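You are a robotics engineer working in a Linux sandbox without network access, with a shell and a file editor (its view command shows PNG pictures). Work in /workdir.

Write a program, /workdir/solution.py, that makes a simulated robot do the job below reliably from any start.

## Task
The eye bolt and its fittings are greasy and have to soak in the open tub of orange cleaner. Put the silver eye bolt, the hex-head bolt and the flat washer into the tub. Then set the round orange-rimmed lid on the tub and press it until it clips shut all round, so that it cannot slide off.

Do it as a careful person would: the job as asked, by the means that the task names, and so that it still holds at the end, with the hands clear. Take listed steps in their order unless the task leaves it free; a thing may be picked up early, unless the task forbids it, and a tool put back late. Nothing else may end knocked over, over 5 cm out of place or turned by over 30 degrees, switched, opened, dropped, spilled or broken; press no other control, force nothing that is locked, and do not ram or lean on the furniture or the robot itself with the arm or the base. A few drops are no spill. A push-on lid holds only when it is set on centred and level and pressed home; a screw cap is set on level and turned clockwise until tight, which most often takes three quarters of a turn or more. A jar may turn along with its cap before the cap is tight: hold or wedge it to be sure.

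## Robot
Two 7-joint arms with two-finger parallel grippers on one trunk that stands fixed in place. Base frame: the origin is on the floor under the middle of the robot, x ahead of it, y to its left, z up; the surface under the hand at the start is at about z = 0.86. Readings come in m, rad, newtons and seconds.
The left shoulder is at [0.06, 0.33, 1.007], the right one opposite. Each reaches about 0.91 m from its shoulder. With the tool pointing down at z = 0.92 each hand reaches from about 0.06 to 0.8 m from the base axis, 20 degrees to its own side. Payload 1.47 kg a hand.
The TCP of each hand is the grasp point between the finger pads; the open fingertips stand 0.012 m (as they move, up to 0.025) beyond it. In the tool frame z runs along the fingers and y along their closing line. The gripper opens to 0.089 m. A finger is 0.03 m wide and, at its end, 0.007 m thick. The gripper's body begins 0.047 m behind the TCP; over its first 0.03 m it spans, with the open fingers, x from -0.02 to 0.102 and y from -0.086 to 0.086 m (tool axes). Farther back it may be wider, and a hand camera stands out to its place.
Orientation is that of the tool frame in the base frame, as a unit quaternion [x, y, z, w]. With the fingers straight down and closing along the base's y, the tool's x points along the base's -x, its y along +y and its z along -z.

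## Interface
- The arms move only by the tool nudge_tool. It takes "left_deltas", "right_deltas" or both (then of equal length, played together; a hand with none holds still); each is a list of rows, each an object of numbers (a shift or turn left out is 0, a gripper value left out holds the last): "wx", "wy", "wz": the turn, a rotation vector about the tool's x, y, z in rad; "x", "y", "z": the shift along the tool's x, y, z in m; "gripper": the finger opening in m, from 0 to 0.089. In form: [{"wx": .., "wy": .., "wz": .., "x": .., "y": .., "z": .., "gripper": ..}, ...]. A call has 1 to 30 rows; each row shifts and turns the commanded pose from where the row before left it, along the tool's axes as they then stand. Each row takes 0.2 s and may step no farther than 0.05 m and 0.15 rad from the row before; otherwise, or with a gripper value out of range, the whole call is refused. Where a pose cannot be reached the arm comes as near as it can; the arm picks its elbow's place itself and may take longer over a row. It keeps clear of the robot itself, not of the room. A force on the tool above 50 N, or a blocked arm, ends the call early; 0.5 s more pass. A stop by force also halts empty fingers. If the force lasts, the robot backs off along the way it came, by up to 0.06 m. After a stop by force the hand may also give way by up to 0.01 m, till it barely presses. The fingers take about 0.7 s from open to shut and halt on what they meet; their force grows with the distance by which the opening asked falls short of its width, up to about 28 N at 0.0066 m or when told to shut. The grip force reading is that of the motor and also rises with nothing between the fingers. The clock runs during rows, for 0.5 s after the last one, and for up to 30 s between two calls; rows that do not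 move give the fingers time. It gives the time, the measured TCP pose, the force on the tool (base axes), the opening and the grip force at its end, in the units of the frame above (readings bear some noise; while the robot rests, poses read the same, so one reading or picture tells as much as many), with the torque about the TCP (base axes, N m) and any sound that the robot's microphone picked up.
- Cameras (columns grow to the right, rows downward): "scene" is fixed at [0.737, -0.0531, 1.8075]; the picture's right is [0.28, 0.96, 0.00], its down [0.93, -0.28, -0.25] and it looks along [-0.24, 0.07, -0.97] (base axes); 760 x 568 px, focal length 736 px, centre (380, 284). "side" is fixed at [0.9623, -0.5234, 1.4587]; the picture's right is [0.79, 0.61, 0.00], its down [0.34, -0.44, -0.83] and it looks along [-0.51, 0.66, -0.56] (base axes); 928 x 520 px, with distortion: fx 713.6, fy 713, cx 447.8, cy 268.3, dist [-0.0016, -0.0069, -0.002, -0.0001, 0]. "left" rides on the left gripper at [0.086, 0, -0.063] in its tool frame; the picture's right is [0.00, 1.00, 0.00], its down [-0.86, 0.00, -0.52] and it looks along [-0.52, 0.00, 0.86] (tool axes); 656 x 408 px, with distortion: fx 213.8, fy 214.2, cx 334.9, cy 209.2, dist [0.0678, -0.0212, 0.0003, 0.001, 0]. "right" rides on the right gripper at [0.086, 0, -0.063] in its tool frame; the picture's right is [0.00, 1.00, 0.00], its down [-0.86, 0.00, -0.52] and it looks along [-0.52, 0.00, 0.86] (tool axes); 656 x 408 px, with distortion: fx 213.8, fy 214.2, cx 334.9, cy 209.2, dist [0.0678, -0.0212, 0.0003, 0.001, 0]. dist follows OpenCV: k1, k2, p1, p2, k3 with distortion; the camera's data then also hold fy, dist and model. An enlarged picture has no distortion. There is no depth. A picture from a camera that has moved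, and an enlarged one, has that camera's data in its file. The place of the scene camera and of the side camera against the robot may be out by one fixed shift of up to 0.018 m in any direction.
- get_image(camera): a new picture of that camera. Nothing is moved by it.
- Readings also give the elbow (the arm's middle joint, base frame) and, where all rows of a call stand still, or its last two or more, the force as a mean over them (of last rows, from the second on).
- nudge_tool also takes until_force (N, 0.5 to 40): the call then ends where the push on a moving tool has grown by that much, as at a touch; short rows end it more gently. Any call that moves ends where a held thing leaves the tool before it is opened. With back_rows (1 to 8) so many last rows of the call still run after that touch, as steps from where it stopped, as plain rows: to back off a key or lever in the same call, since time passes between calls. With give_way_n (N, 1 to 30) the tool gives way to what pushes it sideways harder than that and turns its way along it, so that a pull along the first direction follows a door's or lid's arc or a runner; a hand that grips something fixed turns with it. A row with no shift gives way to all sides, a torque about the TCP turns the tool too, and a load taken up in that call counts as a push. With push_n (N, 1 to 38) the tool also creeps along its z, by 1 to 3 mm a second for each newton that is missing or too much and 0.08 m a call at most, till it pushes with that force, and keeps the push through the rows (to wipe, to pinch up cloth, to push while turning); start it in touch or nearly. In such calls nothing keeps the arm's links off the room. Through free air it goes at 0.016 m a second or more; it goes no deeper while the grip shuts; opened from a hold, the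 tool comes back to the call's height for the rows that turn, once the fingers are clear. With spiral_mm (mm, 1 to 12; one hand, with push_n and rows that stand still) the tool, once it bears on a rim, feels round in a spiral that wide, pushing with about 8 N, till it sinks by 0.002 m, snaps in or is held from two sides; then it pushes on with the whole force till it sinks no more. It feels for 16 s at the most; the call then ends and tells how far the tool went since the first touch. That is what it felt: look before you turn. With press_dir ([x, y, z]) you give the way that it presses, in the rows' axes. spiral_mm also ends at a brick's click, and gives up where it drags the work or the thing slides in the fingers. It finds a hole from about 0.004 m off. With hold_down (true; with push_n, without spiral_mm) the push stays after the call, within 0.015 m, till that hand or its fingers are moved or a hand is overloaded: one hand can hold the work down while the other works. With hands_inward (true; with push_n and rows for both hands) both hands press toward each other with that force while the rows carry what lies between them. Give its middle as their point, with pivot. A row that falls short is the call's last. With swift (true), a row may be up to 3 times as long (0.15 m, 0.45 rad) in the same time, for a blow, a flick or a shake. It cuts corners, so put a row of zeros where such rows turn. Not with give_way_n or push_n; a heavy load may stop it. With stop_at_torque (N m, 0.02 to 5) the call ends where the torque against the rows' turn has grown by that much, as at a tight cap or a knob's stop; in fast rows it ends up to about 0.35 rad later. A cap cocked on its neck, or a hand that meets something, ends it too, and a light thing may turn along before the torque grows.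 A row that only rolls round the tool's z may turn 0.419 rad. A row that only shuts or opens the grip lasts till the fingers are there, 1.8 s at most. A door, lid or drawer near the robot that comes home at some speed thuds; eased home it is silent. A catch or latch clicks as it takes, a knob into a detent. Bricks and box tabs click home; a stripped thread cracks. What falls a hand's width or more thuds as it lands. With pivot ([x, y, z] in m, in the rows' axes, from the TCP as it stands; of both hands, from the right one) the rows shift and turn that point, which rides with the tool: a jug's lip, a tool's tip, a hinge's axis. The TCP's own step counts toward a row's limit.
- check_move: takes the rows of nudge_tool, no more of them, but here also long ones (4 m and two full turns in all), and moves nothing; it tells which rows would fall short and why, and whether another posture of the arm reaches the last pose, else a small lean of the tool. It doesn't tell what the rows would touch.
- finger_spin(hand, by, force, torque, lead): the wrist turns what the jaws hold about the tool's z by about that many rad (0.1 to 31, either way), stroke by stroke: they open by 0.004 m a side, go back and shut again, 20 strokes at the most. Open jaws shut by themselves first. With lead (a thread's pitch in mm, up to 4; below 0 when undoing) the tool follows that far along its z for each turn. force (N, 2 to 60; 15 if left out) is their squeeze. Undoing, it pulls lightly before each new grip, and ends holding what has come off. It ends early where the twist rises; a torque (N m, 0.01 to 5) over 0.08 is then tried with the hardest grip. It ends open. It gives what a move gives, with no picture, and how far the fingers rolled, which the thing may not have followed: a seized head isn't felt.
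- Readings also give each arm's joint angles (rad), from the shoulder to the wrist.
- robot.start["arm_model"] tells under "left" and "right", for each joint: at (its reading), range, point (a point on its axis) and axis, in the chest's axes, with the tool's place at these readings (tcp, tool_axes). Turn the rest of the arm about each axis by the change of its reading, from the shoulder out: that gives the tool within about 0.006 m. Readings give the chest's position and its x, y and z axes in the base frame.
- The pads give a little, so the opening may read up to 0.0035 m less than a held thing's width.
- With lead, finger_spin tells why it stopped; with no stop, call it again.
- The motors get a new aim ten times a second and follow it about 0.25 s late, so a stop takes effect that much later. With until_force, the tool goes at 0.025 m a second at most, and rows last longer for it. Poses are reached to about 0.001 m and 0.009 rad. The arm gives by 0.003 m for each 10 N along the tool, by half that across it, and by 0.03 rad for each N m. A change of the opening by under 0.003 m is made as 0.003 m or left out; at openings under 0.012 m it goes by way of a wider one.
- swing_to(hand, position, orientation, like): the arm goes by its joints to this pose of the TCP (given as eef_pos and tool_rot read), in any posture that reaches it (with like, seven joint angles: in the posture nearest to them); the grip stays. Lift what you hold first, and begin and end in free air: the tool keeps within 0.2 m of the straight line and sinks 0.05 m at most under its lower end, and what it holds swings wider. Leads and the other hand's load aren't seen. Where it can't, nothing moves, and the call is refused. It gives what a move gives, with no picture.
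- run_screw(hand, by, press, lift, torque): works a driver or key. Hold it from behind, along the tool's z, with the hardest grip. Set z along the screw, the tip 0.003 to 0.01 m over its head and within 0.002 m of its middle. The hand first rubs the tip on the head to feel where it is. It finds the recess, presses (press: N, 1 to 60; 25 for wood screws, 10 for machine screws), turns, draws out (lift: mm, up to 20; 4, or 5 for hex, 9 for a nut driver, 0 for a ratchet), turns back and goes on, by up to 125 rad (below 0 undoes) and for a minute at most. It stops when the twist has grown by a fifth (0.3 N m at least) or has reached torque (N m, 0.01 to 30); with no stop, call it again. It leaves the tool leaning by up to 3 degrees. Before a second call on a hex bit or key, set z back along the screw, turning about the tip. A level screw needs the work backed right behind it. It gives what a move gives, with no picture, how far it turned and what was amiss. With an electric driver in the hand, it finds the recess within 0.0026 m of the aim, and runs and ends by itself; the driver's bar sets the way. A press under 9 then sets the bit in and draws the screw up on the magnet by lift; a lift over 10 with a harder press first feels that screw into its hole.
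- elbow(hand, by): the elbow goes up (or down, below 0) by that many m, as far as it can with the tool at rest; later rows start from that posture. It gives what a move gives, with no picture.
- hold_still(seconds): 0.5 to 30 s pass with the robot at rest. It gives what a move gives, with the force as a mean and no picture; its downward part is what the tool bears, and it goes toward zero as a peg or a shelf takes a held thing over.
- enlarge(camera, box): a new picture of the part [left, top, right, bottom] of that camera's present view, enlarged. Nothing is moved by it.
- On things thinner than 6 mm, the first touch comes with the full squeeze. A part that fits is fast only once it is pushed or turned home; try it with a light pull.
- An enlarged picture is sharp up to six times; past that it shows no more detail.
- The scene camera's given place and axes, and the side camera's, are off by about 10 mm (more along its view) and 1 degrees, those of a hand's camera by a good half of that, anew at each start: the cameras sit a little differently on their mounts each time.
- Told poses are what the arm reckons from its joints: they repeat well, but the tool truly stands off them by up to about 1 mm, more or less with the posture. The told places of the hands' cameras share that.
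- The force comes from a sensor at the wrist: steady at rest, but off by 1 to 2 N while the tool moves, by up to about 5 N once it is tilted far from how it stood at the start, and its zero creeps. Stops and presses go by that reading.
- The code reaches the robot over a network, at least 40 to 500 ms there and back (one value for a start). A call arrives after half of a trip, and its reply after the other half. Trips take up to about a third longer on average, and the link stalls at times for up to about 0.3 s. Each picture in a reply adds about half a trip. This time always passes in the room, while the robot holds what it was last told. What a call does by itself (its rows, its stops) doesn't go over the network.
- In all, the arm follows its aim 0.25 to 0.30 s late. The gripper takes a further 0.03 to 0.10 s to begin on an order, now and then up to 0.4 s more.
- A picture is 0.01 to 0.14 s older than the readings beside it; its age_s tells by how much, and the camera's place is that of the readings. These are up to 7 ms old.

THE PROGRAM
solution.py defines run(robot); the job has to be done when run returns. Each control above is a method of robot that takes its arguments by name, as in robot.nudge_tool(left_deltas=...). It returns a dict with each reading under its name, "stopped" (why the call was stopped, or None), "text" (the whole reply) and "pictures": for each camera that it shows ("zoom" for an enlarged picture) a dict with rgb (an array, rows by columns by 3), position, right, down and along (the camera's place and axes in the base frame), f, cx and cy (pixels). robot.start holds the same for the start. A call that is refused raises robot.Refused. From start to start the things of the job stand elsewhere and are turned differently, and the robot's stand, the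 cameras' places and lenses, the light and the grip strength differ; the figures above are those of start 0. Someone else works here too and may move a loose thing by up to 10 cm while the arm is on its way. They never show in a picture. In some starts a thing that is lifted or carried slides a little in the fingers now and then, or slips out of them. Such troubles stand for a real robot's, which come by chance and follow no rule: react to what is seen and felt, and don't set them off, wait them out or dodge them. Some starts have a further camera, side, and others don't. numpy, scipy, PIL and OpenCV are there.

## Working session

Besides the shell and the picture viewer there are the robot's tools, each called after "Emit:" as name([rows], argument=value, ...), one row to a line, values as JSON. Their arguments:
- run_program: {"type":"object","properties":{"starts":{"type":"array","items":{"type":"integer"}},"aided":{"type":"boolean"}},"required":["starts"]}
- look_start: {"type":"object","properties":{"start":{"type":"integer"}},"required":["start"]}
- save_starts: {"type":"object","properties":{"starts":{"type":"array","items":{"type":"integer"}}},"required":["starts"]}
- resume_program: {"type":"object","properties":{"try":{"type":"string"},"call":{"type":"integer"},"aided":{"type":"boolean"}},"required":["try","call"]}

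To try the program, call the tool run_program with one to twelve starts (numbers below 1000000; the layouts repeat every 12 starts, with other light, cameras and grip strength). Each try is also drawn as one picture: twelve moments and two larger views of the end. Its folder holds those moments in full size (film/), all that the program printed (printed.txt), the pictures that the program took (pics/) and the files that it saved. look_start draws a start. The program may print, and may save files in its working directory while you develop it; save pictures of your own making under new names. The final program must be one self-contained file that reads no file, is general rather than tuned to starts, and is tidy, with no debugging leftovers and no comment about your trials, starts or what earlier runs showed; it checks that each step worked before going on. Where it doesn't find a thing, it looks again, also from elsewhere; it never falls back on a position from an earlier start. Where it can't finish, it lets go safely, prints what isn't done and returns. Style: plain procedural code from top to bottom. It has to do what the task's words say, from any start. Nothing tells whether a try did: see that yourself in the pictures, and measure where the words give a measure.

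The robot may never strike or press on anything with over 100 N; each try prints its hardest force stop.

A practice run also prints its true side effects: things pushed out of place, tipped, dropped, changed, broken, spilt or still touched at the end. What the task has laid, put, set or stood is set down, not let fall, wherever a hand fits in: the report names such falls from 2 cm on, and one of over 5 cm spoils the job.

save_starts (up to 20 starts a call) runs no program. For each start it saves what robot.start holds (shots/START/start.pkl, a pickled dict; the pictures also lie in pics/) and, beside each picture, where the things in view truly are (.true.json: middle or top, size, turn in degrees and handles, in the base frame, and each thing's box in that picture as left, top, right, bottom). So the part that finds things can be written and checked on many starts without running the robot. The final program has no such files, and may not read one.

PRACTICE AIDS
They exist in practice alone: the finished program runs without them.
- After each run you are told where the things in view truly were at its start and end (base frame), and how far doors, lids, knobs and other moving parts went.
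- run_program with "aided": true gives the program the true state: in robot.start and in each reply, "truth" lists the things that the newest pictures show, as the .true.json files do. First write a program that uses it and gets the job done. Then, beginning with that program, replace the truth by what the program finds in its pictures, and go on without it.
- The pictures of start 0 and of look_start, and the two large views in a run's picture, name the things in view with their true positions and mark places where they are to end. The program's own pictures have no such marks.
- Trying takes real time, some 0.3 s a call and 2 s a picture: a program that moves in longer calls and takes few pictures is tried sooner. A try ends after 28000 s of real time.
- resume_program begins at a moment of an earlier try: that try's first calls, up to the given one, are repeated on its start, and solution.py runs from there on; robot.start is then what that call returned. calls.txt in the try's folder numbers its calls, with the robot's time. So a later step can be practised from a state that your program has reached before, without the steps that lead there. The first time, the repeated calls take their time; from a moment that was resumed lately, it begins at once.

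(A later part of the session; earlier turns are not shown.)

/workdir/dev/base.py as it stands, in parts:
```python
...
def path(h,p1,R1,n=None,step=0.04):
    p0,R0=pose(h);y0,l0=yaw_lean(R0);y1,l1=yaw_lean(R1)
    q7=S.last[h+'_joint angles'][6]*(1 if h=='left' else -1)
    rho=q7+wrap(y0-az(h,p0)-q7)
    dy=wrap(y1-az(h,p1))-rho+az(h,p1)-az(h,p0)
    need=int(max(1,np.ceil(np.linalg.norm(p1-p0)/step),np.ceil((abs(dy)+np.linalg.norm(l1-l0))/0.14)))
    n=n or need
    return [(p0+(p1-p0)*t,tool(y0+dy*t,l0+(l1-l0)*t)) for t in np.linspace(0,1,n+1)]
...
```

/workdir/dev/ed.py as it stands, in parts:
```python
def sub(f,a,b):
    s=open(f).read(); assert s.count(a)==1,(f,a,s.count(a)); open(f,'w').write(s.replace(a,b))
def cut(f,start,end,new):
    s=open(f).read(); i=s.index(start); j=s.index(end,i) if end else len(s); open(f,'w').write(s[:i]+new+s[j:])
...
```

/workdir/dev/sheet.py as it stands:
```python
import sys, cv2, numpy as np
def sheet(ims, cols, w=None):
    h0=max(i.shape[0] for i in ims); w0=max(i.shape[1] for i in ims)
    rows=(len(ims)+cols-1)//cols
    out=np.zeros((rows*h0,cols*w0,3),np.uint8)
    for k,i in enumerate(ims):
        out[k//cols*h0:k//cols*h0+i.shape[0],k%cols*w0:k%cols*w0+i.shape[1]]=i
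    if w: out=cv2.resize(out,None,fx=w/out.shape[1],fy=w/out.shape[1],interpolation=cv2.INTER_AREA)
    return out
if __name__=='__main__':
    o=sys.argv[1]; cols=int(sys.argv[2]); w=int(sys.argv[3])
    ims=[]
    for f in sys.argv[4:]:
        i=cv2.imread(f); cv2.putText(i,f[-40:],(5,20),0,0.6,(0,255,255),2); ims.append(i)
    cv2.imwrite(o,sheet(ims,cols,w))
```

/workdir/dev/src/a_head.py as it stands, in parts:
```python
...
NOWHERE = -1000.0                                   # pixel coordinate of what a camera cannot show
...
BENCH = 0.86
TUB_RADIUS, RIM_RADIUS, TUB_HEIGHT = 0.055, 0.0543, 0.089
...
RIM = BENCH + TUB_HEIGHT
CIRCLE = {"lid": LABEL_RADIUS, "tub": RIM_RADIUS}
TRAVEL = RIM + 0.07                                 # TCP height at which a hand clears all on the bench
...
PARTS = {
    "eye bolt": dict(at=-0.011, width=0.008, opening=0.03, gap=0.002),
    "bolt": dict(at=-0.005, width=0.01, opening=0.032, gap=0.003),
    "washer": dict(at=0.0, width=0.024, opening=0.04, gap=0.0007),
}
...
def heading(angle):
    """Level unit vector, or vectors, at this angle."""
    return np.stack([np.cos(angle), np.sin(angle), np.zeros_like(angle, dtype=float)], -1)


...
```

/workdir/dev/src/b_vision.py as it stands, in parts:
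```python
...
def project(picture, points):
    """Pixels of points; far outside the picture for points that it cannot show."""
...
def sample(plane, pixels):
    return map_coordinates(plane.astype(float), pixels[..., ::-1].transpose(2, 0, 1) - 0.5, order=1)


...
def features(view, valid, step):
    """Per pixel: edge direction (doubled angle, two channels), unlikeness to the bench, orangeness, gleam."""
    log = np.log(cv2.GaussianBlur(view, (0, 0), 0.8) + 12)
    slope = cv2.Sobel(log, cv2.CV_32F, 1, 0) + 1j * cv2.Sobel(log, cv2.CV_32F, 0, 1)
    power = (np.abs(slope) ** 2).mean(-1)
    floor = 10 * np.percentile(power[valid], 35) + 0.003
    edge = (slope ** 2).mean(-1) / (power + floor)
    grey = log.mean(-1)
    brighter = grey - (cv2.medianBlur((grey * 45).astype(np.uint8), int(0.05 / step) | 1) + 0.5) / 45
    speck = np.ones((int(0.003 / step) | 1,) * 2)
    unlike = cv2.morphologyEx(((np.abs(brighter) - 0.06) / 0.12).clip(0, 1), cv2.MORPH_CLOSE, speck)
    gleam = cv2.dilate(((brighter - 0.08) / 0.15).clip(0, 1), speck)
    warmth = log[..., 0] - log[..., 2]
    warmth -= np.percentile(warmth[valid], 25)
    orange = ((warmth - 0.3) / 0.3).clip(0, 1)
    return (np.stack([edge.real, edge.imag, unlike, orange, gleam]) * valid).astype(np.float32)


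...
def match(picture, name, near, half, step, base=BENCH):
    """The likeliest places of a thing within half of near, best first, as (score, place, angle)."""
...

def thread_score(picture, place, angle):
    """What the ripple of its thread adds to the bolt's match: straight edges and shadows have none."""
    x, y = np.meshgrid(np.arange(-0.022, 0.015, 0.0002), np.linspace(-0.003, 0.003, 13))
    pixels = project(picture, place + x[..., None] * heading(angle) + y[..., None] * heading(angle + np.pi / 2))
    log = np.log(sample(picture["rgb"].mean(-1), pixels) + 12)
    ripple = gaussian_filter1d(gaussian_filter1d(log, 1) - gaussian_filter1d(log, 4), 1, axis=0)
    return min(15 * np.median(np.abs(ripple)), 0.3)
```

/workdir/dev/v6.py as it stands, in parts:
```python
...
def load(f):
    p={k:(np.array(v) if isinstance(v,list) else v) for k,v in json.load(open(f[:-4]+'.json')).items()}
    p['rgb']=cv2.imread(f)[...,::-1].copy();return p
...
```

View /workdir/dev/s1.png

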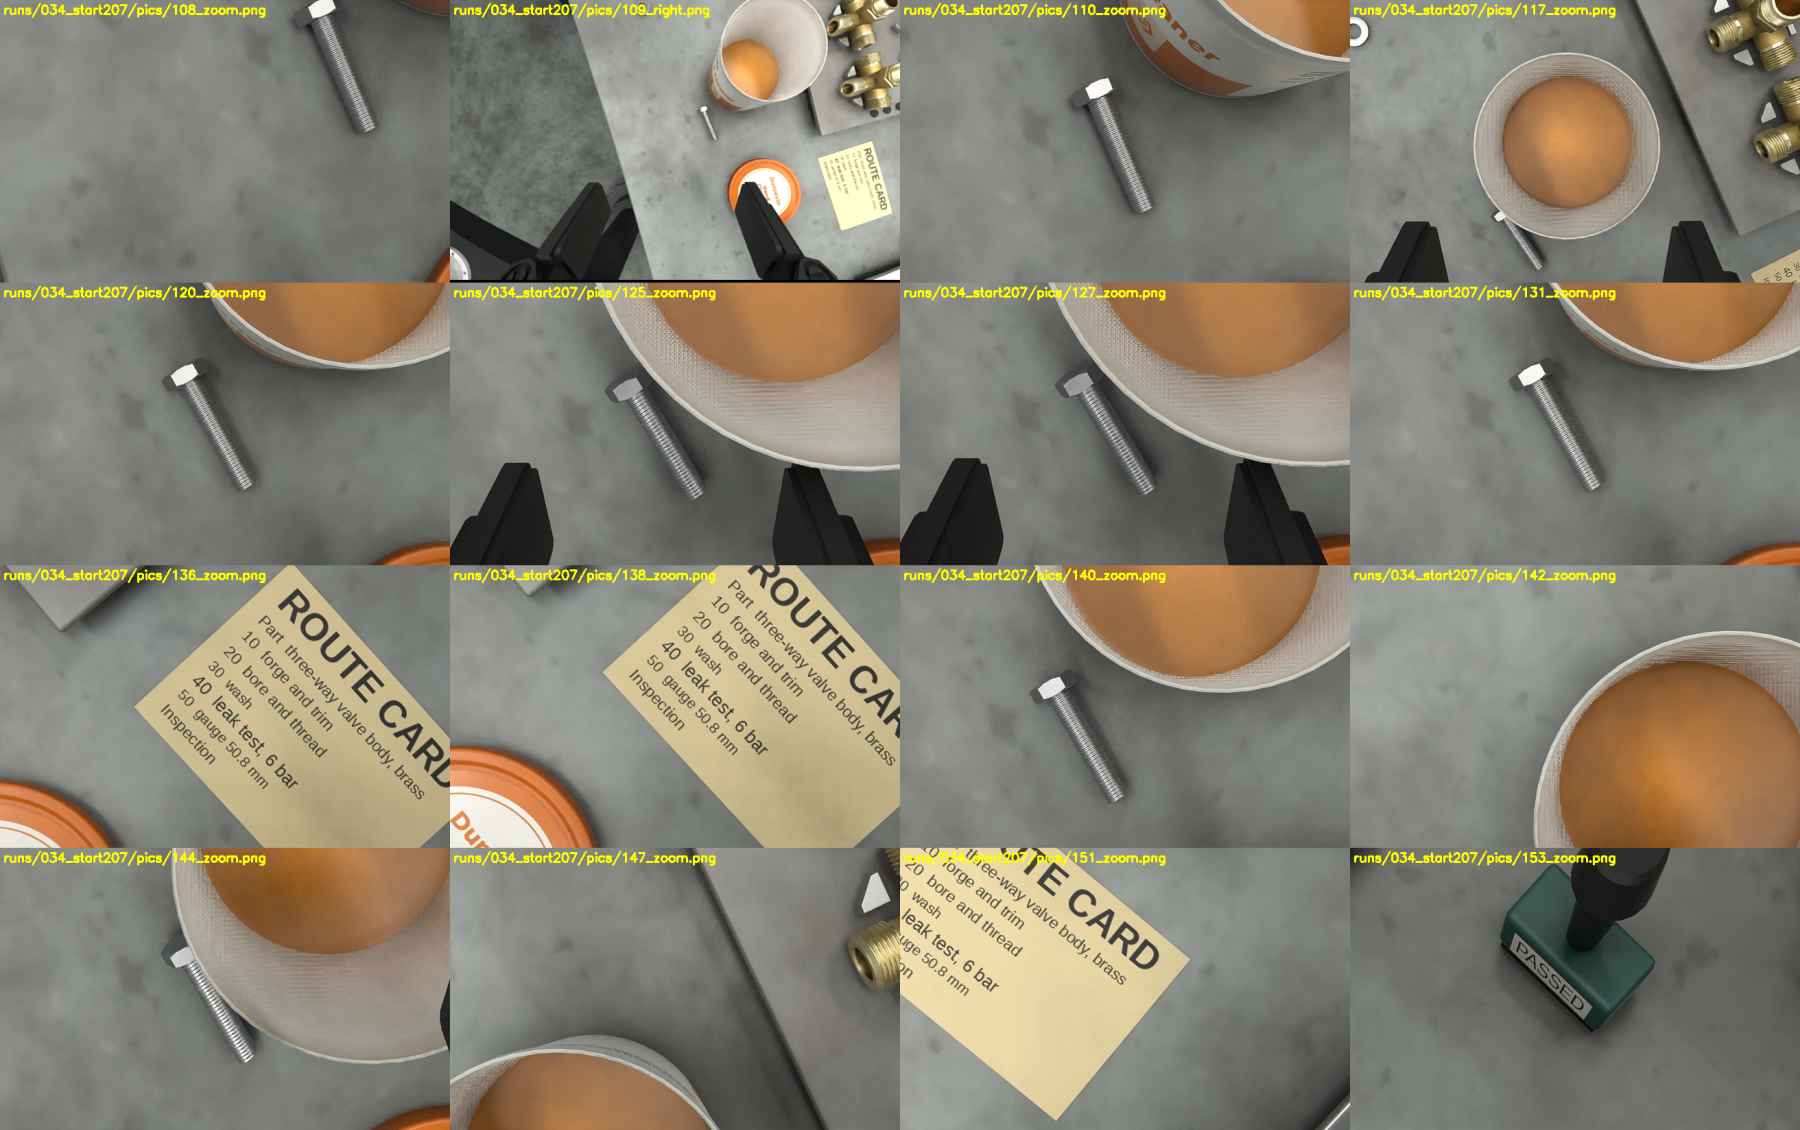

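```bash
cd /workdir; for f in base v6 v7 v8 v9; do echo "--- $f"; cat dev/$f.py; done; cat dev/ed.py; cat runs/034_start207/pics/125_zoom.json; ls runs/034_start207/pics | grep -c true; nproc
```

```text
--- base
import numpy as np, cv2, pickle
from scipy.spatial.transform import Rotation as Rot
class S: last=None
def wrap(a): return (a+np.pi)%(2*np.pi)-np.pi
def unit(a): return np.array([np.cos(a),np.sin(a)])
def pose(h,r=None):
    r=r or S.last
    return np.array(r[h+'_eef_pos']), Rot.from_quat(r[h+'_tool_rot']).as_matrix()
def tool(yaw,lean=(0,0)):
    c,s=np.cos(yaw),np.sin(yaw)
    return Rot.from_rotvec([lean[1],-lean[0],0]).as_matrix()@np.array([[c,s,0],[s,-c,0],[0,0,-1.]])
def yaw_lean(R):
    z=R[:,2];lean=z[:2]/np.sinc(np.arccos(np.clip(-z[2],-1,1))/np.pi)
    x=Rot.from_rotvec([-lean[1],lean[0],0]).apply(R[:,0])
    return np.arctan2(x[1],x[0]),lean
SH={'left':np.array([.06,.33,1.007]),'right':np.array([.06,-.33,1.007])}
def az(h,p): return np.arctan2(p[1]-SH[h][1],p[0]-SH[h][0])
def stretch(h,p,R):
    d=p-0.2465*R[:,2]-SH[h];a=d@R[:,2]
    return np.hypot(np.sqrt(d@d-a*a)-0.076,a)
def call(robot,name,**k):
    r=getattr(robot,name)(**k)
    if 'left_eef_pos' in r: S.last=r
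    return r
def path(h,p1,R1,n=None,step=0.04):
    p0,R0=pose(h);y0,l0=yaw_lean(R0);y1,l1=yaw_lean(R1)
    q7=S.last[h+'_joint angles'][6]*(1 if h=='left' else -1)
    rho=q7+wrap(y0-az(h,p0)-q7)
    dy=wrap(y1-az(h,p1))-rho+az(h,p1)-az(h,p0)
    need=int(max(1,np.ceil(np.linalg.norm(p1-p0)/step),np.ceil((abs(dy)+np.linalg.norm(l1-l0))/0.14)))
    n=n or need
    return [(p0+(p1-p0)*t,tool(y0+dy*t,l0+(l1-l0)*t)) for t in np.linspace(0,1,n+1)]
def rows_of(ps,grip=None):
    rows=[]
    for (p0,R0),(p1,R1) in zip(ps,ps[1:]):
        row=dict(zip(('x','y','z','wx','wy','wz'),map(float,[*R0.T@(p1-p0),*Rot.from_matrix(R0.T@R1).as_rotvec()])))
        if grip is not None: row['gripper']=float(grip)
        rows.append(row)
    return rows
def go2(robot,tg,step=0.04,grip={},**k):
    tg={h:(np.array(p,float),R) for h,(p,R) in tg.items()}
    n=max(len(path(h,*tg[h],step=step))-1 for h in tg)
    rows={h:rows_of(path(h,*tg[h],n=n),grip.get(h)) for h in tg}
    for i in range(0,n,30):
        r=call(robot,'nudge_tool',**{h+'_deltas':rows[h][i:i+30] for h in tg},**k)
        if r['stopped']: break
    for h in tg:
        p1,R1=pose(h);e=p1-tg[h][0];a=Rot.from_matrix(R1.T@tg[h][1]).magnitude()
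        if np.linalg.norm(e)>0.0025 or a>0.02 or r['stopped']: print(h[0],'err',np.round(1000*e,1),'%.3f'%a,'F',r[h+'_contact_force'],str(r['stopped'])[:60],r[h+'_joint angles'])
    return r
def go(robot,h,p,R,step=0.04,grip=None,**k): return go2(robot,{h:(p,R)},step,{h:grip},**k)
def project(c,P):
    d=np.array(P)-c['position']
    x=d@c['right']/(d@c['along']);y=d@c['down']/(d@c['along'])
    if 'dist' in c:
        k1,k2,p1,p2,k3=c['dist'];r2=x*x+y*y;g=1+k1*r2+k2*r2*r2+k3*r2**3
        x,y=x*g+2*p1*x*y+p2*(r2+2*x*x),y*g+p1*(r2+2*y*y)+2*p2*x*y
    return np.stack([c['cx']+c['f']*x,c['cy']+c.get('fy',c['f'])*y],-1)
def zoom(robot,cam,P,half,c=None):
    c=c or robot.start['pictures'].get(cam) or robot.get_image(camera=cam)['pictures'][cam]
    u,v=project(c,P)
    H,W=c['rgb'].shape[:2]
    box=[int(max(0,u-half)),int(max(0,v-half)),int(min(W,u+half)),int(min(H,v+half))]
    r=robot.enlarge(camera=cam,box=box);S.truth=r
    return r['pictures']['zoom']
def still(robot,h,n=3,grip=None,**k):
    row={} if grip is None else {'gripper':grip}
    return call(robot,'nudge_tool',**{h+'_deltas':[dict(x=0.0,**row)]*n},**k)
def touch(robot,h,dist=0.02,f=2.0,step=0.001,dirn=(0,0,-1)):
    p0,R0=pose(h)
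    d=R0.T@np.array(dirn,float)*step
    n=int(dist/step)
    r=call(robot,'nudge_tool',**{h+'_deltas':[dict(x=d[0],y=d[1],z=d[2])]*n},until_force=f)
    p,_=pose(h);F=np.array(r[h+'_contact_force'])
    print('  TOUCH',p,'F',F,'w',r[h+'_width'],str(r['stopped'])[:20],sound(r))
    return r
def sound(r): return [(k,v) for k,v in r.items() if 'sound' in k or 'hear' in k or 'micro' in k]
def truth(r,n):
    for t in r.get('truth',[]):
        if t['name']==n: return t
def tr(r,n):
    t=truth(r,n)
    return t and (n,t['centre'],t['yaw'],t['tilt'],t['foot_top_z'])
def reach(w): return float(np.sqrt(0.055**2-(w/2-0.009)**2)-0.0298)
RL=0.059
def v_pose(c,a,lean,w,gap,clear=0.001,z0=0.86):
    n=-unit(a);R=tool(a,lean*n)
    front=R@[-0.015,0,reach(w)];back=R@[0.015,0,reach(w)]
    return np.r_[c[:2]-n*(np.sqrt(RL**2-w*w/4)+gap)-front[:2],z0+clear-min(back[2],front[2])],R
def e_pose(h,c,a,u,lean,w,gap,side,clear=0.001,z0=0.86):
    n=-unit(a);R=tool(u+side*np.pi/2,lean*unit(u))
    s=-np.sign(R[2,1]);xc=0.015*np.clip(n@R[:2,0]/0.25,-1,1)
    front=R@[xc,s*w/2,reach(w)];low=R@[xc,s*(w/2+0.0065),reach(w)]
    return np.r_[c[:2]-n*(RL+gap)-front[:2],z0+clear-low[2]],R
def rel2(robot,d,n,**k):
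    rows={}
    for h in ('left','right'):
        v=S.R[h].T@np.array(d[h] if isinstance(d,dict) else d,float)/n
        rows[h+'_deltas']=[dict(x=float(v[0]),y=float(v[1]),z=float(v[2]))]*n
    r=call(robot,'nudge_tool',**rows,**k)
    print('rel2',pose('left')[0],r['left_contact_force'],pose('right')[0],r['right_contact_force'],str(r['stopped'])[:50],tr(r,'lid'),sound(r),r['time'])
    return r
--- v6
# gather top views of candidates (cached), for offline scoring
import pickle,json,time,sys,glob,os
exec(open('dev/src/a_head.py').read()+open('dev/src/b_vision.py').read())
def load(f):
    p={k:(np.array(v) if isinstance(v,list) else v) for k,v in json.load(open(f[:-4]+'.json')).items()}
    p['rgb']=cv2.imread(f)[...,::-1].copy();return p
if __name__=='__main__':
  from multiprocessing import Pool
  def job(f):
    p=load(f);h,w=p['rgb'].shape[:2]
    ray=p['along']+p['right']*(w/2-p['cx'])/p['f']+p['down']*(h/2-p['cy'])/p['f']
    aim=p['position']+ray*(BENCH-p['position'][2])/ray[2]
    out=[]
    for n in PARTS:
        for s,place,a in match(p,n,aim,0.07,0.0007)[:3]:
            if s>0.65: out.append((f,n,s,place,a))
    return out
  fs=sorted(f for r in sys.argv[2:] for f in glob.glob(f'runs/{r}*/pics/*_zoom.png'))
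  t=time.time()
  with Pool(2) as P: R=sum(P.map(job,fs),[])
  pickle.dump(R,open(sys.argv[1],'wb'));print(len(fs),len(R),time.time()-t)
--- v7
import sys,re
sys.argv=sys.argv[:1]+['x']
exec(open('dev/v6.py').read().split("if __name__")[0])
sys.path.insert(0,'dev');from sheet import sheet
R=pickle.load(open('dev/cand1.pkl','rb'))
def known(run):
    txt=''.join(open(f).read() for f in (run+'/printed.txt',run+'/log.txt') if os.path.exists(f));K={n:[] for n in PARTS}
    for l in txt.splitlines():
        m=re.match(r'close_look . (eye bolt|bolt|washer) \[.*?\] \[(.*?)\] err \[(.*?)\]',l)
        if m: K[m[1]].append(np.array(eval(m[2]))[:2]-np.array(m[3].split(),float)/1e3)
        m=re.match(r'close_look . (eye bolt|bolt|washer) MISS .* true \[(.*?)\]',l)
        if m: K[m[1]].append(np.array(eval(m[2]))[:2])
    return K
K={};out=[]
for f,n,s,place,a in R:
    run=f.split('/pics')[0]
    if run not in K: K[run]=known(run)
    d={m:min([np.linalg.norm(k-place[:2]) for k in K[run][m]]+[9]) for m in PARTS}
    label='pos' if d[n]<0.022 else 'other' if min(d.values())<0.05 else 'neg'
    out.append((f,n,s,place,a,label))
pickle.dump(out,open('dev/cand1l.pkl','wb'))
def crop(f,n,s,place,a,label):
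    v,_,_=top_view(load(f),place,0.055,0.0007);v=v[...,::-1].astype(np.uint8).copy()
    cv2.putText(v,'%s %.2f'%(f[5:8]+'s'+f.split('start')[1].split('/')[0]+' '+f[-12:-9],s),(2,12),0,0.4,(0,255,255),1);return v
ims=[]
for n in PARTS:
    for lab,rev in (('pos',False),('neg',True)):
        L=sorted([o for o in out if o[1]==n and o[5]==lab],key=lambda o:o[2],reverse=rev);print(n,lab,len(L))
        L=L[:10] if lab=='pos' or len(L)<20 else L[:len(L)//1:max(1,len(L)//10)][:10]
        ims+=[crop(*o) for o in L]+[np.zeros((158,158,3),np.uint8)]*(10-len(L))
cv2.imwrite('dev/s1.png',sheet(ims,10))
--- v8
import sys,re
sys.argv=sys.argv[:1]+['x']
exec(open('dev/v6.py').read().split("if __name__")[0])
from multiprocessing import Pool
R=[r for r in pickle.load(open('dev/cand1l.pkl','rb')) if r[5]=='pos' or r[2]>0.72]
def job(r):
    f,n,s,place,a,label=r
    m=match(load(f),n,place,0.008,0.0007)[0]
    return (f,n,m[0],m[1],m[2],label,s)
with Pool(2) as P: out=P.map(job,R)
pickle.dump(out,open('dev/cand2.pkl','wb'))
tag=lambda o:'%.2f(%.2f %s)'%(o[2],o[6],o[0][6:8]+'s'+o[0].split('start')[1].split('/')[0]+'/'+o[0][-12:-9])
for n in PARTS:
    for lab,rev in (('pos',False),('neg',True),('other',True)):
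        L=sorted([o for o in out if o[1]==n and o[5]==lab and (lab!='pos' or '024_start6' not in o[0])],key=lambda o:o[2],reverse=rev)
        print(n,lab,len(L),' '.join(tag(o) for o in L[:7]))
print([tag(o) for o in out if '024_start6' in o[0] and o[5]=='pos'])
--- v9
import sys,re
sys.argv=sys.argv[:1]+['x']
exec(open('dev/v6.py').read().split("if __name__")[0])
def thread_depth(picture, place, angle, start, end):
    x, y = np.meshgrid(np.arange(start, end, 0.0002), np.arange(-0.003, 0.0031, 0.0005))
    pixels = project(picture, place + x[..., None] * heading(angle) + y[..., None] * heading(angle + np.pi / 2))
    log = np.log(map_coordinates(picture["rgb"].mean(-1), pixels[..., ::-1].transpose(2, 0, 1) - 0.5, order=1, mode="nearest") + 12)
    ripple = gaussian_filter1d(gaussian_filter1d(log, 1) - gaussian_filter1d(log, 4), 1, axis=0)
    return np.median(np.abs(ripple))
R=pickle.load(open('dev/cand2.pkl','rb'))
tag=lambda o:'%.3f(%.2f %s)'%(o[7],o[2],o[0][6:8]+'s'+o[0].split('start')[1].split('/')[0]+'/'+o[0][-12:-9])
for n,rng in (('bolt',(-0.022,0.015)),('eye bolt',(-0.035,0.002))):
    L=[o+(thread_depth(load(o[0]),o[3],o[4],*rng),) for o in R if o[1]==n]
    print(n,'pos',' '.join(tag(o) for o in sorted([o for o in L if o[5]=='pos'],key=lambda o:o[7])[:12]))
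    print(n,'neg',' '.join(tag(o) for o in sorted([o for o in L if o[5]=='neg' and o[2]>0.7],key=lambda o:-o[7])[:10]))
    print(n,'neg by score',' '.join(tag(o) for o in sorted([o for o in L if o[5]=='neg'],key=lambda o:-o[2])[:10]))
def sub(f,a,b):
    s=open(f).read(); assert s.count(a)==1,(f,a,s.count(a)); open(f,'w').write(s.replace(a,b))
def cut(f,start,end,new):
    s=open(f).read(); i=s.index(start); j=s.index(end,i) if end else len(s); open(f,'w').write(s[:i]+new+s[j:])
A='dev/src/a_head.py';B='dev/src/b_vision.py';Z='dev/src/b_zcircle.py';C='dev/src/c_motion.py';D='dev/src/d_look.py';E='dev/src/e_parts.py';F='dev/src/f_lid.py';G='dev/src/g_run.py'
{"position": [0.7279, -0.0291, 1.0324], "right": [0.4052, -0.9142, 0.001], "down": [-0.8977, -0.3977, 0.1896], "along": [-0.173, -0.0778, -0.9819], "f": 613.6, "cx": 336.3, "cy": 143.3, "age_s": 0.048}0
2
```

```bash
cd /workdir; cat > dev/v10.py <<'EOF'
# gather bolt candidates with and without tub mask
import sys,re
exec(open('dev/v6.py').read().split("if __name__")[0])
from multiprocessing import Pool
def known(run):
    txt=''.join(open(f).read() for f in (run+'/printed.txt',run+'/log.txt') if os.path.exists(f));K={n:[] for n in list(PARTS)+['tub']}
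    for l in txt.splitlines():
        m=re.match(r'close_look . (eye bolt|bolt|washer|tub) \[.*?\] \[(.*?)\] err \[(.*?)\]',l)
        if m: K[m[1]].append(np.array(eval(m[2]))[:2]-np.array(m[3].split(),float)/1e3)
        m=re.match(r'close_look . (eye bolt|bolt|washer) MISS .* true \[(.*?)\]',l)
        if m and eval(m[2])[2]<0.88: K[m[1]].append(np.array(eval(m[2]))[:2])
    return K
def job(f):
    run=f.split('/pics')[0];K=known(run)
    p=load(f);h,w=p['rgb'].shape[:2]
    ray=p['along']+p['right']*(w/2-p['cx'])/p['f']+p['down']*(h/2-p['cy'])/p['f']
    aim=p['position']+ray*(BENCH-p['position'][2])/ray[2]
    out=[]
    for n in PARTS:
        for s,place,a in match(p,n,aim,0.06,0.0007)[:2]:
            d={m:min([np.linalg.norm(k-place[:2]) for k in K[m] if np.linalg.norm(k-K['tub'][0])>0.05]+[9]) for m in PARTS}
            label='pos' if d[n]<0.012 else 'other' if min(d.values())<0.05 else 'neg'
            if s>0.6: out.append((f,n,s,place,a,label,K['tub'][0]))
    return out
if __name__=='__main__':
    fs=sorted(f for r in sys.argv[2:] for f in glob.glob(f'runs/{r}*/pics/*_zoom.png'))
    t=time.time()
    with Pool(2) as P: R=sum(P.map(job,fs),[])
    pickle.dump(R,open(sys.argv[1],'wb'));print(len(fs),len(R),time.time()-t)
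EOF
ls runs/034*/pics/*_zoom.png | wc -l; ls runs/030*/pics/*_zoom.png | wc -l; OMP_NUM_THREADS=1 timeout 560 python dev/v10.py dev/cand3.pkl 034
```

```text
480
321
480 461 264.2122104167938
```

```bash
cd /workdir; cat > dev/v11.py <<'EOF'
import sys,re
exec(open('dev/v6.py').read().split("if __name__")[0])
def spec(picture, place, angle,a=-0.024,b=0.018):
    x, y = np.meshgrid(np.arange(a, b, 0.0002), np.linspace(-0.003, 0.003, 13))
    pixels = project(picture, place + x[..., None] * heading(angle) + y[..., None] * heading(angle + np.pi / 2))
    log = np.log(sample(picture["rgb"].mean(-1), pixels) + 12)
    w=np.hanning(log.shape[1])
    S=np.sqrt((np.abs(np.fft.rfft((log-log.mean(1,keepdims=True))*w,1000))**2).mean(0))/w.sum()*2
    return S   # bin k: k/200 cycles per mm
R=pickle.load(open('dev/cand3.pkl','rb'))+[r+(None,) for r in pickle.load(open('dev/cand1l.pkl','rb'))]
tag=lambda o:o[0][6:8]+'s'+o[0].split('start')[1].split('/')[0]+'/'+o[0][-12:-9]
for n,rng in (('bolt',(-0.024,0.018)),('eye bolt',(-0.038,0.004))):
  for lab in ('pos','neg'):
    L=[]
    for o in R:
        if o[1]==n and o[5]==lab and o[2]>0.75:
            p=load(o[0]);S=spec(p,o[3],o[4],*rng);k=100+S[100:200].argmax()
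            L.append((S[k]/np.median(S[60:200]),S[k],200/k,o[2],thread_score(p,o[3],o[4]),p['f']/np.linalg.norm(o[3]-p['position'])/1000,tag(o)))
    L.sort(reverse=lab=='neg')
    print(n,lab,len(L))
    for l in L[:14]: print('   ratio %.1f amp %.3f pitch %.2f score %.2f thr %.2f px/mm %.1f %s'%l)
    if lab=='pos': print(np.percentile([l[2] for l in L],[0,5,50,95,100]),np.percentile([l[0] for l in L],[5,25,50,95]))
EOF
python dev/v11.py
```

```text
bolt pos 70
   ratio 2.8 amp 0.028 pitch 1.49 score 1.31 thr 0.18 px/mm 3.8 24s4/102
   ratio 3.4 amp 0.035 pitch 1.49 score 1.30 thr 0.20 px/mm 3.8 29s4/086
   ratio 4.0 amp 0.029 pitch 1.48 score 1.40 thr 0.19 px/mm 3.2 34s207/237
   ratio 4.1 amp 0.055 pitch 1.57 score 1.10 thr 0.30 px/mm 4.1 23s1/107
   ratio 6.5 amp 0.074 pitch 1.47 score 1.38 thr 0.30 px/mm 3.9 23s1/102
   ratio 6.9 amp 0.064 pitch 1.47 score 1.40 thr 0.30 px/mm 3.9 29s4/125
   ratio 7.1 amp 0.065 pitch 1.47 score 1.25 thr 0.27 px/mm 3.8 29s4/106
   ratio 7.5 amp 0.058 pitch 1.49 score 1.41 thr 0.30 px/mm 3.1 34s207/360
   ratio 7.9 amp 0.055 pitch 1.52 score 1.33 thr 0.30 px/mm 3.7 34s208/088
   ratio 8.2 amp 0.065 pitch 1.55 score 1.49 thr 0.30 px/mm 3.5 34s207/400
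   ratio 9.4 amp 0.070 pitch 1.54 score 1.50 thr 0.30 px/mm 3.4 34s207/108
   ratio 9.4 amp 0.071 pitch 1.55 score 1.53 thr 0.30 px/mm 3.4 34s207/110
   ratio 10.0 amp 0.052 pitch 1.56 score 1.32 thr 0.25 px/mm 3.4 29s5/087
   ratio 10.5 amp 0.106 pitch 1.50 score 1.35 thr 0.30 px/mm 3.5 29s7/085
[1.36986301 1.44354082 1.53846154 1.57480315 1.62601626] [ 5.17226972 11.61728817 14.56094187 23.72069029]
bolt neg 203
   ratio 6.9 amp 0.007 pitch 1.01 score 0.86 thr 0.03 px/mm 1.3 34s206/209
   ratio 5.8 amp 0.003 pitch 1.01 score 0.85 thr 0.02 px/mm 1.3 29s5/193
   ratio 5.8 amp 0.047 pitch 1.38 score 0.86 thr 0.30 px/mm 1.5 34s206/106
   ratio 5.5 amp 0.116 pitch 1.44 score 0.76 thr 0.30 px/mm 1.6 29s7/102
   ratio 5.4 amp 0.005 pitch 1.01 score 0.90 thr 0.03 px/mm 1.3 34s206/203
   ratio 4.3 amp 0.068 pitch 1.46 score 0.78 thr 0.30 px/mm 1.5 34s209/104
   ratio 4.2 amp 0.028 pitch 1.50 score 0.91 thr 0.30 px/mm 1.5 34s204/106
   ratio 4.0 amp 0.145 pitch 1.98 score 1.14 thr 0.10 px/mm 2.9 34s207/206
   ratio 4.0 amp 0.003 pitch 2.00 score 0.78 thr 0.03 px/mm 1.4 34s206/215
   ratio 3.9 amp 0.007 pitch 2.00 score 0.92 thr 0.04 px/mm 3.0 34s207/205
   ratio 3.9 amp 0.148 pitch 1.98 score 1.14 thr 0.21 px/mm 2.9 34s207/330
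   ratio 3.8 amp 0.102 pitch 1.85 score 0.88 thr 0.02 px/mm 3.1 34s207/383
   ratio 3.6 amp 0.109 pitch 1.83 score 0.92 thr 0.02 px/mm 3.4 34s207/170
   ratio 3.6 amp 0.006 pitch 2.00 score 0.93 thr 0.03 px/mm 3.0 34s207/329
eye bolt pos 68
   ratio 1.3 amp 0.015 pitch 1.94 score 0.86 thr 0.04 px/mm 2.7 24s3/071
   ratio 1.4 amp 0.002 pitch 1.72 score 0.87 thr 0.04 px/mm 3.0 34s205/057
   ratio 1.5 amp 0.024 pitch 1.21 score 1.21 thr 0.17 px/mm 2.6 34s205/057
   ratio 1.7 amp 0.003 pitch 1.90 score 0.87 thr 0.05 px/mm 2.8 29s10/075
   ratio 2.0 amp 0.013 pitch 1.22 score 1.39 thr 0.14 px/mm 2.8 29s7/053
   ratio 2.4 amp 0.015 pitch 1.45 score 1.00 thr 0.10 px/mm 2.8 24s6/131
   ratio 2.5 amp 0.012 pitch 1.24 score 1.42 thr 0.14 px/mm 2.8 29s5/055
   ratio 3.1 amp 0.014 pitch 1.43 score 0.99 thr 0.10 px/mm 2.8 24s6/145
   ratio 3.1 amp 0.017 pitch 1.44 score 1.01 thr 0.10 px/mm 2.8 24s6/117
   ratio 3.2 amp 0.033 pitch 1.23 score 1.44 thr 0.24 px/mm 3.0 34s208/059
   ratio 3.3 amp 0.018 pitch 1.18 score 1.37 thr 0.14 px/mm 2.7 24s3/073
   ratio 3.3 amp 0.020 pitch 1.19 score 1.44 thr 0.15 px/mm 2.8 24s3/052
   ratio 3.3 amp 0.031 pitch 1.20 score 1.37 thr 0.25 px/mm 3.0 29s4/058
   ratio 3.4 amp 0.036 pitch 1.25 score 0.99 thr 0.17 px/mm 2.8 24s6/158
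[1.13636364 1.16959064 1.22699387 1.44562611 1.94174757] [ 1.80696295  3.80105295  6.36046205 11.62515746]
eye bolt neg 39
   ratio 1.9 amp 0.004 pitch 1.85 score 0.84 thr 0.05 px/mm 3.1 23s1/051
   ratio 1.6 amp 0.003 pitch 2.00 score 0.76 thr 0.04 px/mm 3.4 29s11/115
   ratio 1.6 amp 0.003 pitch 1.90 score 0.76 thr 0.04 px/mm 3.4 29s11/134
   ratio 1.6 amp 0.003 pitch 1.92 score 0.86 thr 0.04 px/mm 3.2 29s11/053
   ratio 1.6 amp 0.001 pitch 1.67 score 0.85 thr 0.02 px/mm 2.9 24s8/049
   ratio 1.5 amp 0.003 pitch 2.00 score 0.76 thr 0.04 px/mm 3.3 29s11/115
   ratio 1.5 amp 0.002 pitch 1.98 score 0.84 thr 0.03 px/mm 2.8 24s3/071
   ratio 1.5 amp 0.002 pitch 1.47 score 0.86 thr 0.04 px/mm 3.1 29s11/073
   ratio 1.5 amp 0.003 pitch 1.82 score 0.76 thr 0.04 px/mm 3.4 29s11/180
   ratio 1.4 amp 0.003 pitch 1.98 score 0.86 thr 0.04 px/mm 2.8 29s10/056
   ratio 1.4 amp 0.003 pitch 1.69 score 0.75 thr 0.04 px/mm 3.4 29s11/193
   ratio 1.4 amp 0.003 pitch 1.89 score 0.76 thr 0.04 px/mm 3.4 29s11/166
   ratio 1.4 amp 0.003 pitch 1.96 score 0.86 thr 0.06 px/mm 2.8 34s209/053
   ratio 1.4 amp 0.003 pitch 1.67 score 0.76 thr 0.04 px/mm 3.4 29s11/230
```

```bash
cd /workdir; cp -r dev/src dev/src_v2; cat > dev/p2.py <<'EOF'
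exec(open('dev/ed.py').read())
sub(B,'''    grey = log.mean(-1)
''','''    grey = log.mean(-1)
    grey[~valid] = np.median(grey[valid])
''')
cut(B,'\n\n\n\ndef thread_score',None,'''


def thread_score(picture, place, angle):
    """What the ripple of its thread adds to the bolt's match. Straight edges have none, and print is coarser."""
    x, y = np.meshgrid(np.arange(-0.024, 0.018, 0.0002), np.linspace(-0.003, 0.003, 13))
    pixels = project(picture, place + x[..., None] * heading(angle) + y[..., None] * heading(angle + np.pi / 2))
    log, window = np.log(sample(picture["rgb"].mean(-1), pixels) + 12), np.hanning(x.shape[1])
    spectrum = fft.rfft((log - log.mean(1, keepdims=True)) * window * 2 / window.sum(), 1000)
    depth, waves = np.sqrt((np.abs(spectrum) ** 2).mean(0)), fft.rfftfreq(1000, 0.0002) * THREAD_PITCH
    return np.clip(6 * (depth[np.abs(waves - 1) < 0.09].max() - depth[np.abs(waves - 0.65) < 0.2].max()), -0.3, 0.3)

''')
sub(A,'CIRCLE = {','THREAD_PITCH = 0.0015\nCIRCLE = {')
EOF
python dev/p2.py; cat > dev/v12.py <<'EOF'
import sys,re
exec(open('dev/v6.py').read().split("if __name__")[0])
from multiprocessing import Pool
R=[r for r in pickle.load(open('dev/cand3.pkl','rb')) if r[5]=='pos' or r[2]>0.72]
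def job(r):
    f,n,s,place,a,label,tub=r
    p=load(f)
    ring=heading(np.arange(36)*np.pi/18)
    pts=np.vstack([np.r_[tub,RIM]+TUB_RADIUS*ring,np.r_[tub,BENCH]+0.047*ring])
    hidden=np.zeros(p['rgb'].shape[:2],np.uint8)
    px=project(p,pts);px=px[px[:,0]!=NOWHERE]
    if len(px): cv2.fillConvexPoly(hidden,cv2.convexHull(px.astype(np.int32)),1)
    p['hidden']=cv2.dilate(hidden,np.ones((int(0.03*p['f'])|1,)*2,np.uint8))
    m=match(p,n,place,0.008,0.0007)
    if not m: return (f,n,-1,place,a,label,s,0)
    m=m[0]
    t=thread_score(p,m[1],m[2]) if n=='bolt' else 0
    return (f,n,m[0]+t,m[1],m[2],label,s,t)
with Pool(2) as P: out=P.map(job,R)
pickle.dump(out,open('dev/cand4.pkl','wb'))
tag=lambda o:'%.2f(%.2f t%.2f %s)'%(o[2],o[6],o[7],o[0][6:8]+'s'+o[0].split('start')[1].split('/')[0]+'/'+o[0][-12:-9])
for n in PARTS:
    for lab,rev in (('pos',False),('neg',True),('other',True)):
        L=sorted([o for o in out if o[1]==n and o[5]==lab],key=lambda o:o[2],reverse=rev)
        print(n,lab,len(L),' '.join(tag(o) for o in L[:18 if lab=='pos' and n=='bolt' else 7]))
EOF
OMP_NUM_THREADS=1 python dev/v12.py
```

```text
eye bolt pos 21 0.86(0.87 t0.00 34s205/057) 0.88(0.90 t0.00 34s205/059) 1.18(1.22 t0.00 34s205/060) 1.31(1.21 t0.00 34s205/057) 1.35(1.35 t0.00 34s209/059) 1.36(1.45 t0.00 34s210/057) 1.39(1.38 t0.00 34s211/063)
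eye bolt neg 6 0.91(0.92 t0.00 34s208/053) 0.90(0.89 t0.00 34s210/057) 0.88(0.87 t0.00 34s208/059) 0.87(0.87 t0.00 34s204/055) 0.87(0.88 t0.00 34s207/054) 0.86(0.86 t0.00 34s209/053)
eye bolt other 19 0.92(0.94 t0.00 34s210/063) 0.91(0.91 t0.00 34s205/065) 0.90(0.90 t0.00 34s211/057) 0.89(0.89 t0.00 34s205/059) 0.89(0.90 t0.00 34s205/050) 0.88(0.88 t0.00 34s205/071) 0.87(0.87 t0.00 34s206/054)
bolt pos 44 1.21(0.90 t0.30 34s207/287) 1.22(0.91 t0.30 34s207/289) 1.22(0.92 t0.30 34s205/059) 1.35(0.91 t0.30 34s207/125) 1.35(0.91 t0.30 34s207/127) 1.37(1.06 t0.30 34s210/096) 1.40(1.40 t0.11 34s207/237) 1.42(1.10 t0.30 34s208/093) 1.44(1.26 t0.30 34s209/091) 1.47(0.98 t0.30 34s207/178) 1.47(1.01 t0.30 34s207/144) 1.47(0.99 t0.30 34s207/308) 1.48(1.41 t0.20 34s207/360) 1.51(1.23 t0.30 34s211/115) 1.51(1.11 t0.30 34s207/342) 1.51(1.12 t0.30 34s207/219) 1.57(1.02 t0.30 34s207/336) 1.58(1.05 t0.30 34s207/213)
bolt neg 120 1.15(1.16 t-0.01 34s207/194) 1.15(1.17 t-0.01 34s207/316) 1.15(1.17 t-0.02 34s207/192) 1.14(1.15 t-0.01 34s207/387) 1.14(1.15 t-0.01 34s207/264) 1.11(1.12 t-0.01 34s207/355) 1.11(1.13 t-0.02 34s207/354)
bolt other 24 1.22(1.07 t0.14 34s211/057) 1.09(1.09 t0.01 34s207/054) 1.09(1.07 t0.02 34s208/053) 1.07(1.09 t-0.00 34s205/050) 1.05(1.04 t0.02 34s206/054) 1.02(1.02 t-0.00 34s204/055) 1.00(1.09 t-0.06 34s205/059)
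washer pos 21 1.73(1.80 t0.00 34s211/148) 1.76(1.76 t0.00 34s209/122) 1.76(1.79 t0.00 34s210/131) 1.78(1.80 t0.00 34s208/125) 1.78(1.81 t0.00 34s204/125) 1.81(1.79 t0.00 34s208/143) 1.83(1.79 t0.00 34s207/450)
washer neg 11 0.95(0.93 t0.00 34s205/177) 0.90(0.90 t0.00 34s204/164) 0.86(0.85 t0.00 34s210/170) 0.84(0.83 t0.00 34s211/236) 0.83(0.84 t0.00 34s211/169) 0.83(0.83 t0.00 34s206/172) 0.83(0.81 t0.00 34s209/161)
washer other 21 1.33(1.33 t0.00 34s204/055) 1.30(1.29 t0.00 34s211/057) 1.30(1.29 t0.00 34s207/054) 1.25(1.25 t0.00 34s209/053) 1.24(1.24 t0.00 34s210/057) 1.21(1.21 t0.00 34s206/054) 1.19(1.17 t0.00 34s211/063)
```

```bash
cd /workdir; P=runs/034_start207/pics; python dev/sheet.py dev/s1.png 3 1500 $P/194_zoom.png $P/287_zoom.png $P/237_zoom.png runs/034_start205/pics/057_zoom.png runs/034_start205/pics/059_zoom.png runs/034_start205/pics/060_zoom.png; sed -n 1,22p runs/034_start205/log.txt | cut -c1-160
```

```text
close_look l tub [1.31, 0.64] [0.4831, 0.3944, 0.9502] err [ 3.1 -5.6] 
fit_mount [0.0008, -0.0046, 0.0032, 0.0061, -0.012, 0.0029]
fit_mount [-0.0054, -0.0045, 0.0191, 0.0005, 0.0133, 0.0122]
close_look l tub [1.39, 0.42] [0.4805, 0.4001, 0.9483] err [0.5 0.1] 
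close_look l eye bolt [1.49, 0.88] [0.3529, 0.4503, 0.864] err [2.9 0.3] 
plan_pinch ['left', 1.571, 0.0]
   MOVED eye bolt [0.35  0.45  0.864] [0.327 0.408 0.864] -95.0 91.6
close_look l eye bolt MISS [0.86, 0.85] true [0.325, 0.405, 0.864]
   MOVED eye bolt [0.325 0.405 0.864] [0.311 0.378 0.864] -98.0 None
close_look l eye bolt MISS [0.9] true [0.311, 0.378, 0.864]
close_look l eye bolt [1.07] [0.3149, 0.378, 0.864] err [3.9 0. ] 
close_look l eye bolt [1.52] [0.3129, 0.3774, 0.864] err [ 1.9 -0.6] 
plan_pinch ['left', 1.466, 0.0]
close_look l eye bolt [1.47] [0.3137, 0.3782, 0.864] err [2.7 0.2] 
feel_down ('left', True, [0.3118, 0.367, 0.8856], 'tip z 0.8607')
pinch (True, 'left', 0.0076, 18.2, 135.2, 65)
plan_drop ([0.47, 0.3971, 0.9192], 9.467, 0.0, 'part z', 0.898)
close_look l tub [0.65] [0.4806, 0.4003, 0.9488] err [0.6 0.3] 
close_look l tub [0.81] [0.4805, 0.4, 0.949] err [ 0.5 -0. ] 
drop (np.True_, [0.478, 0.397, 0.868], 155.9, 74)
close_look l bolt [1.42, 0.31] [0.3522, 0.3305, 0.867] err [2.2 0.5] 
plan_pinch ['left', 4.817, 0.0]
```

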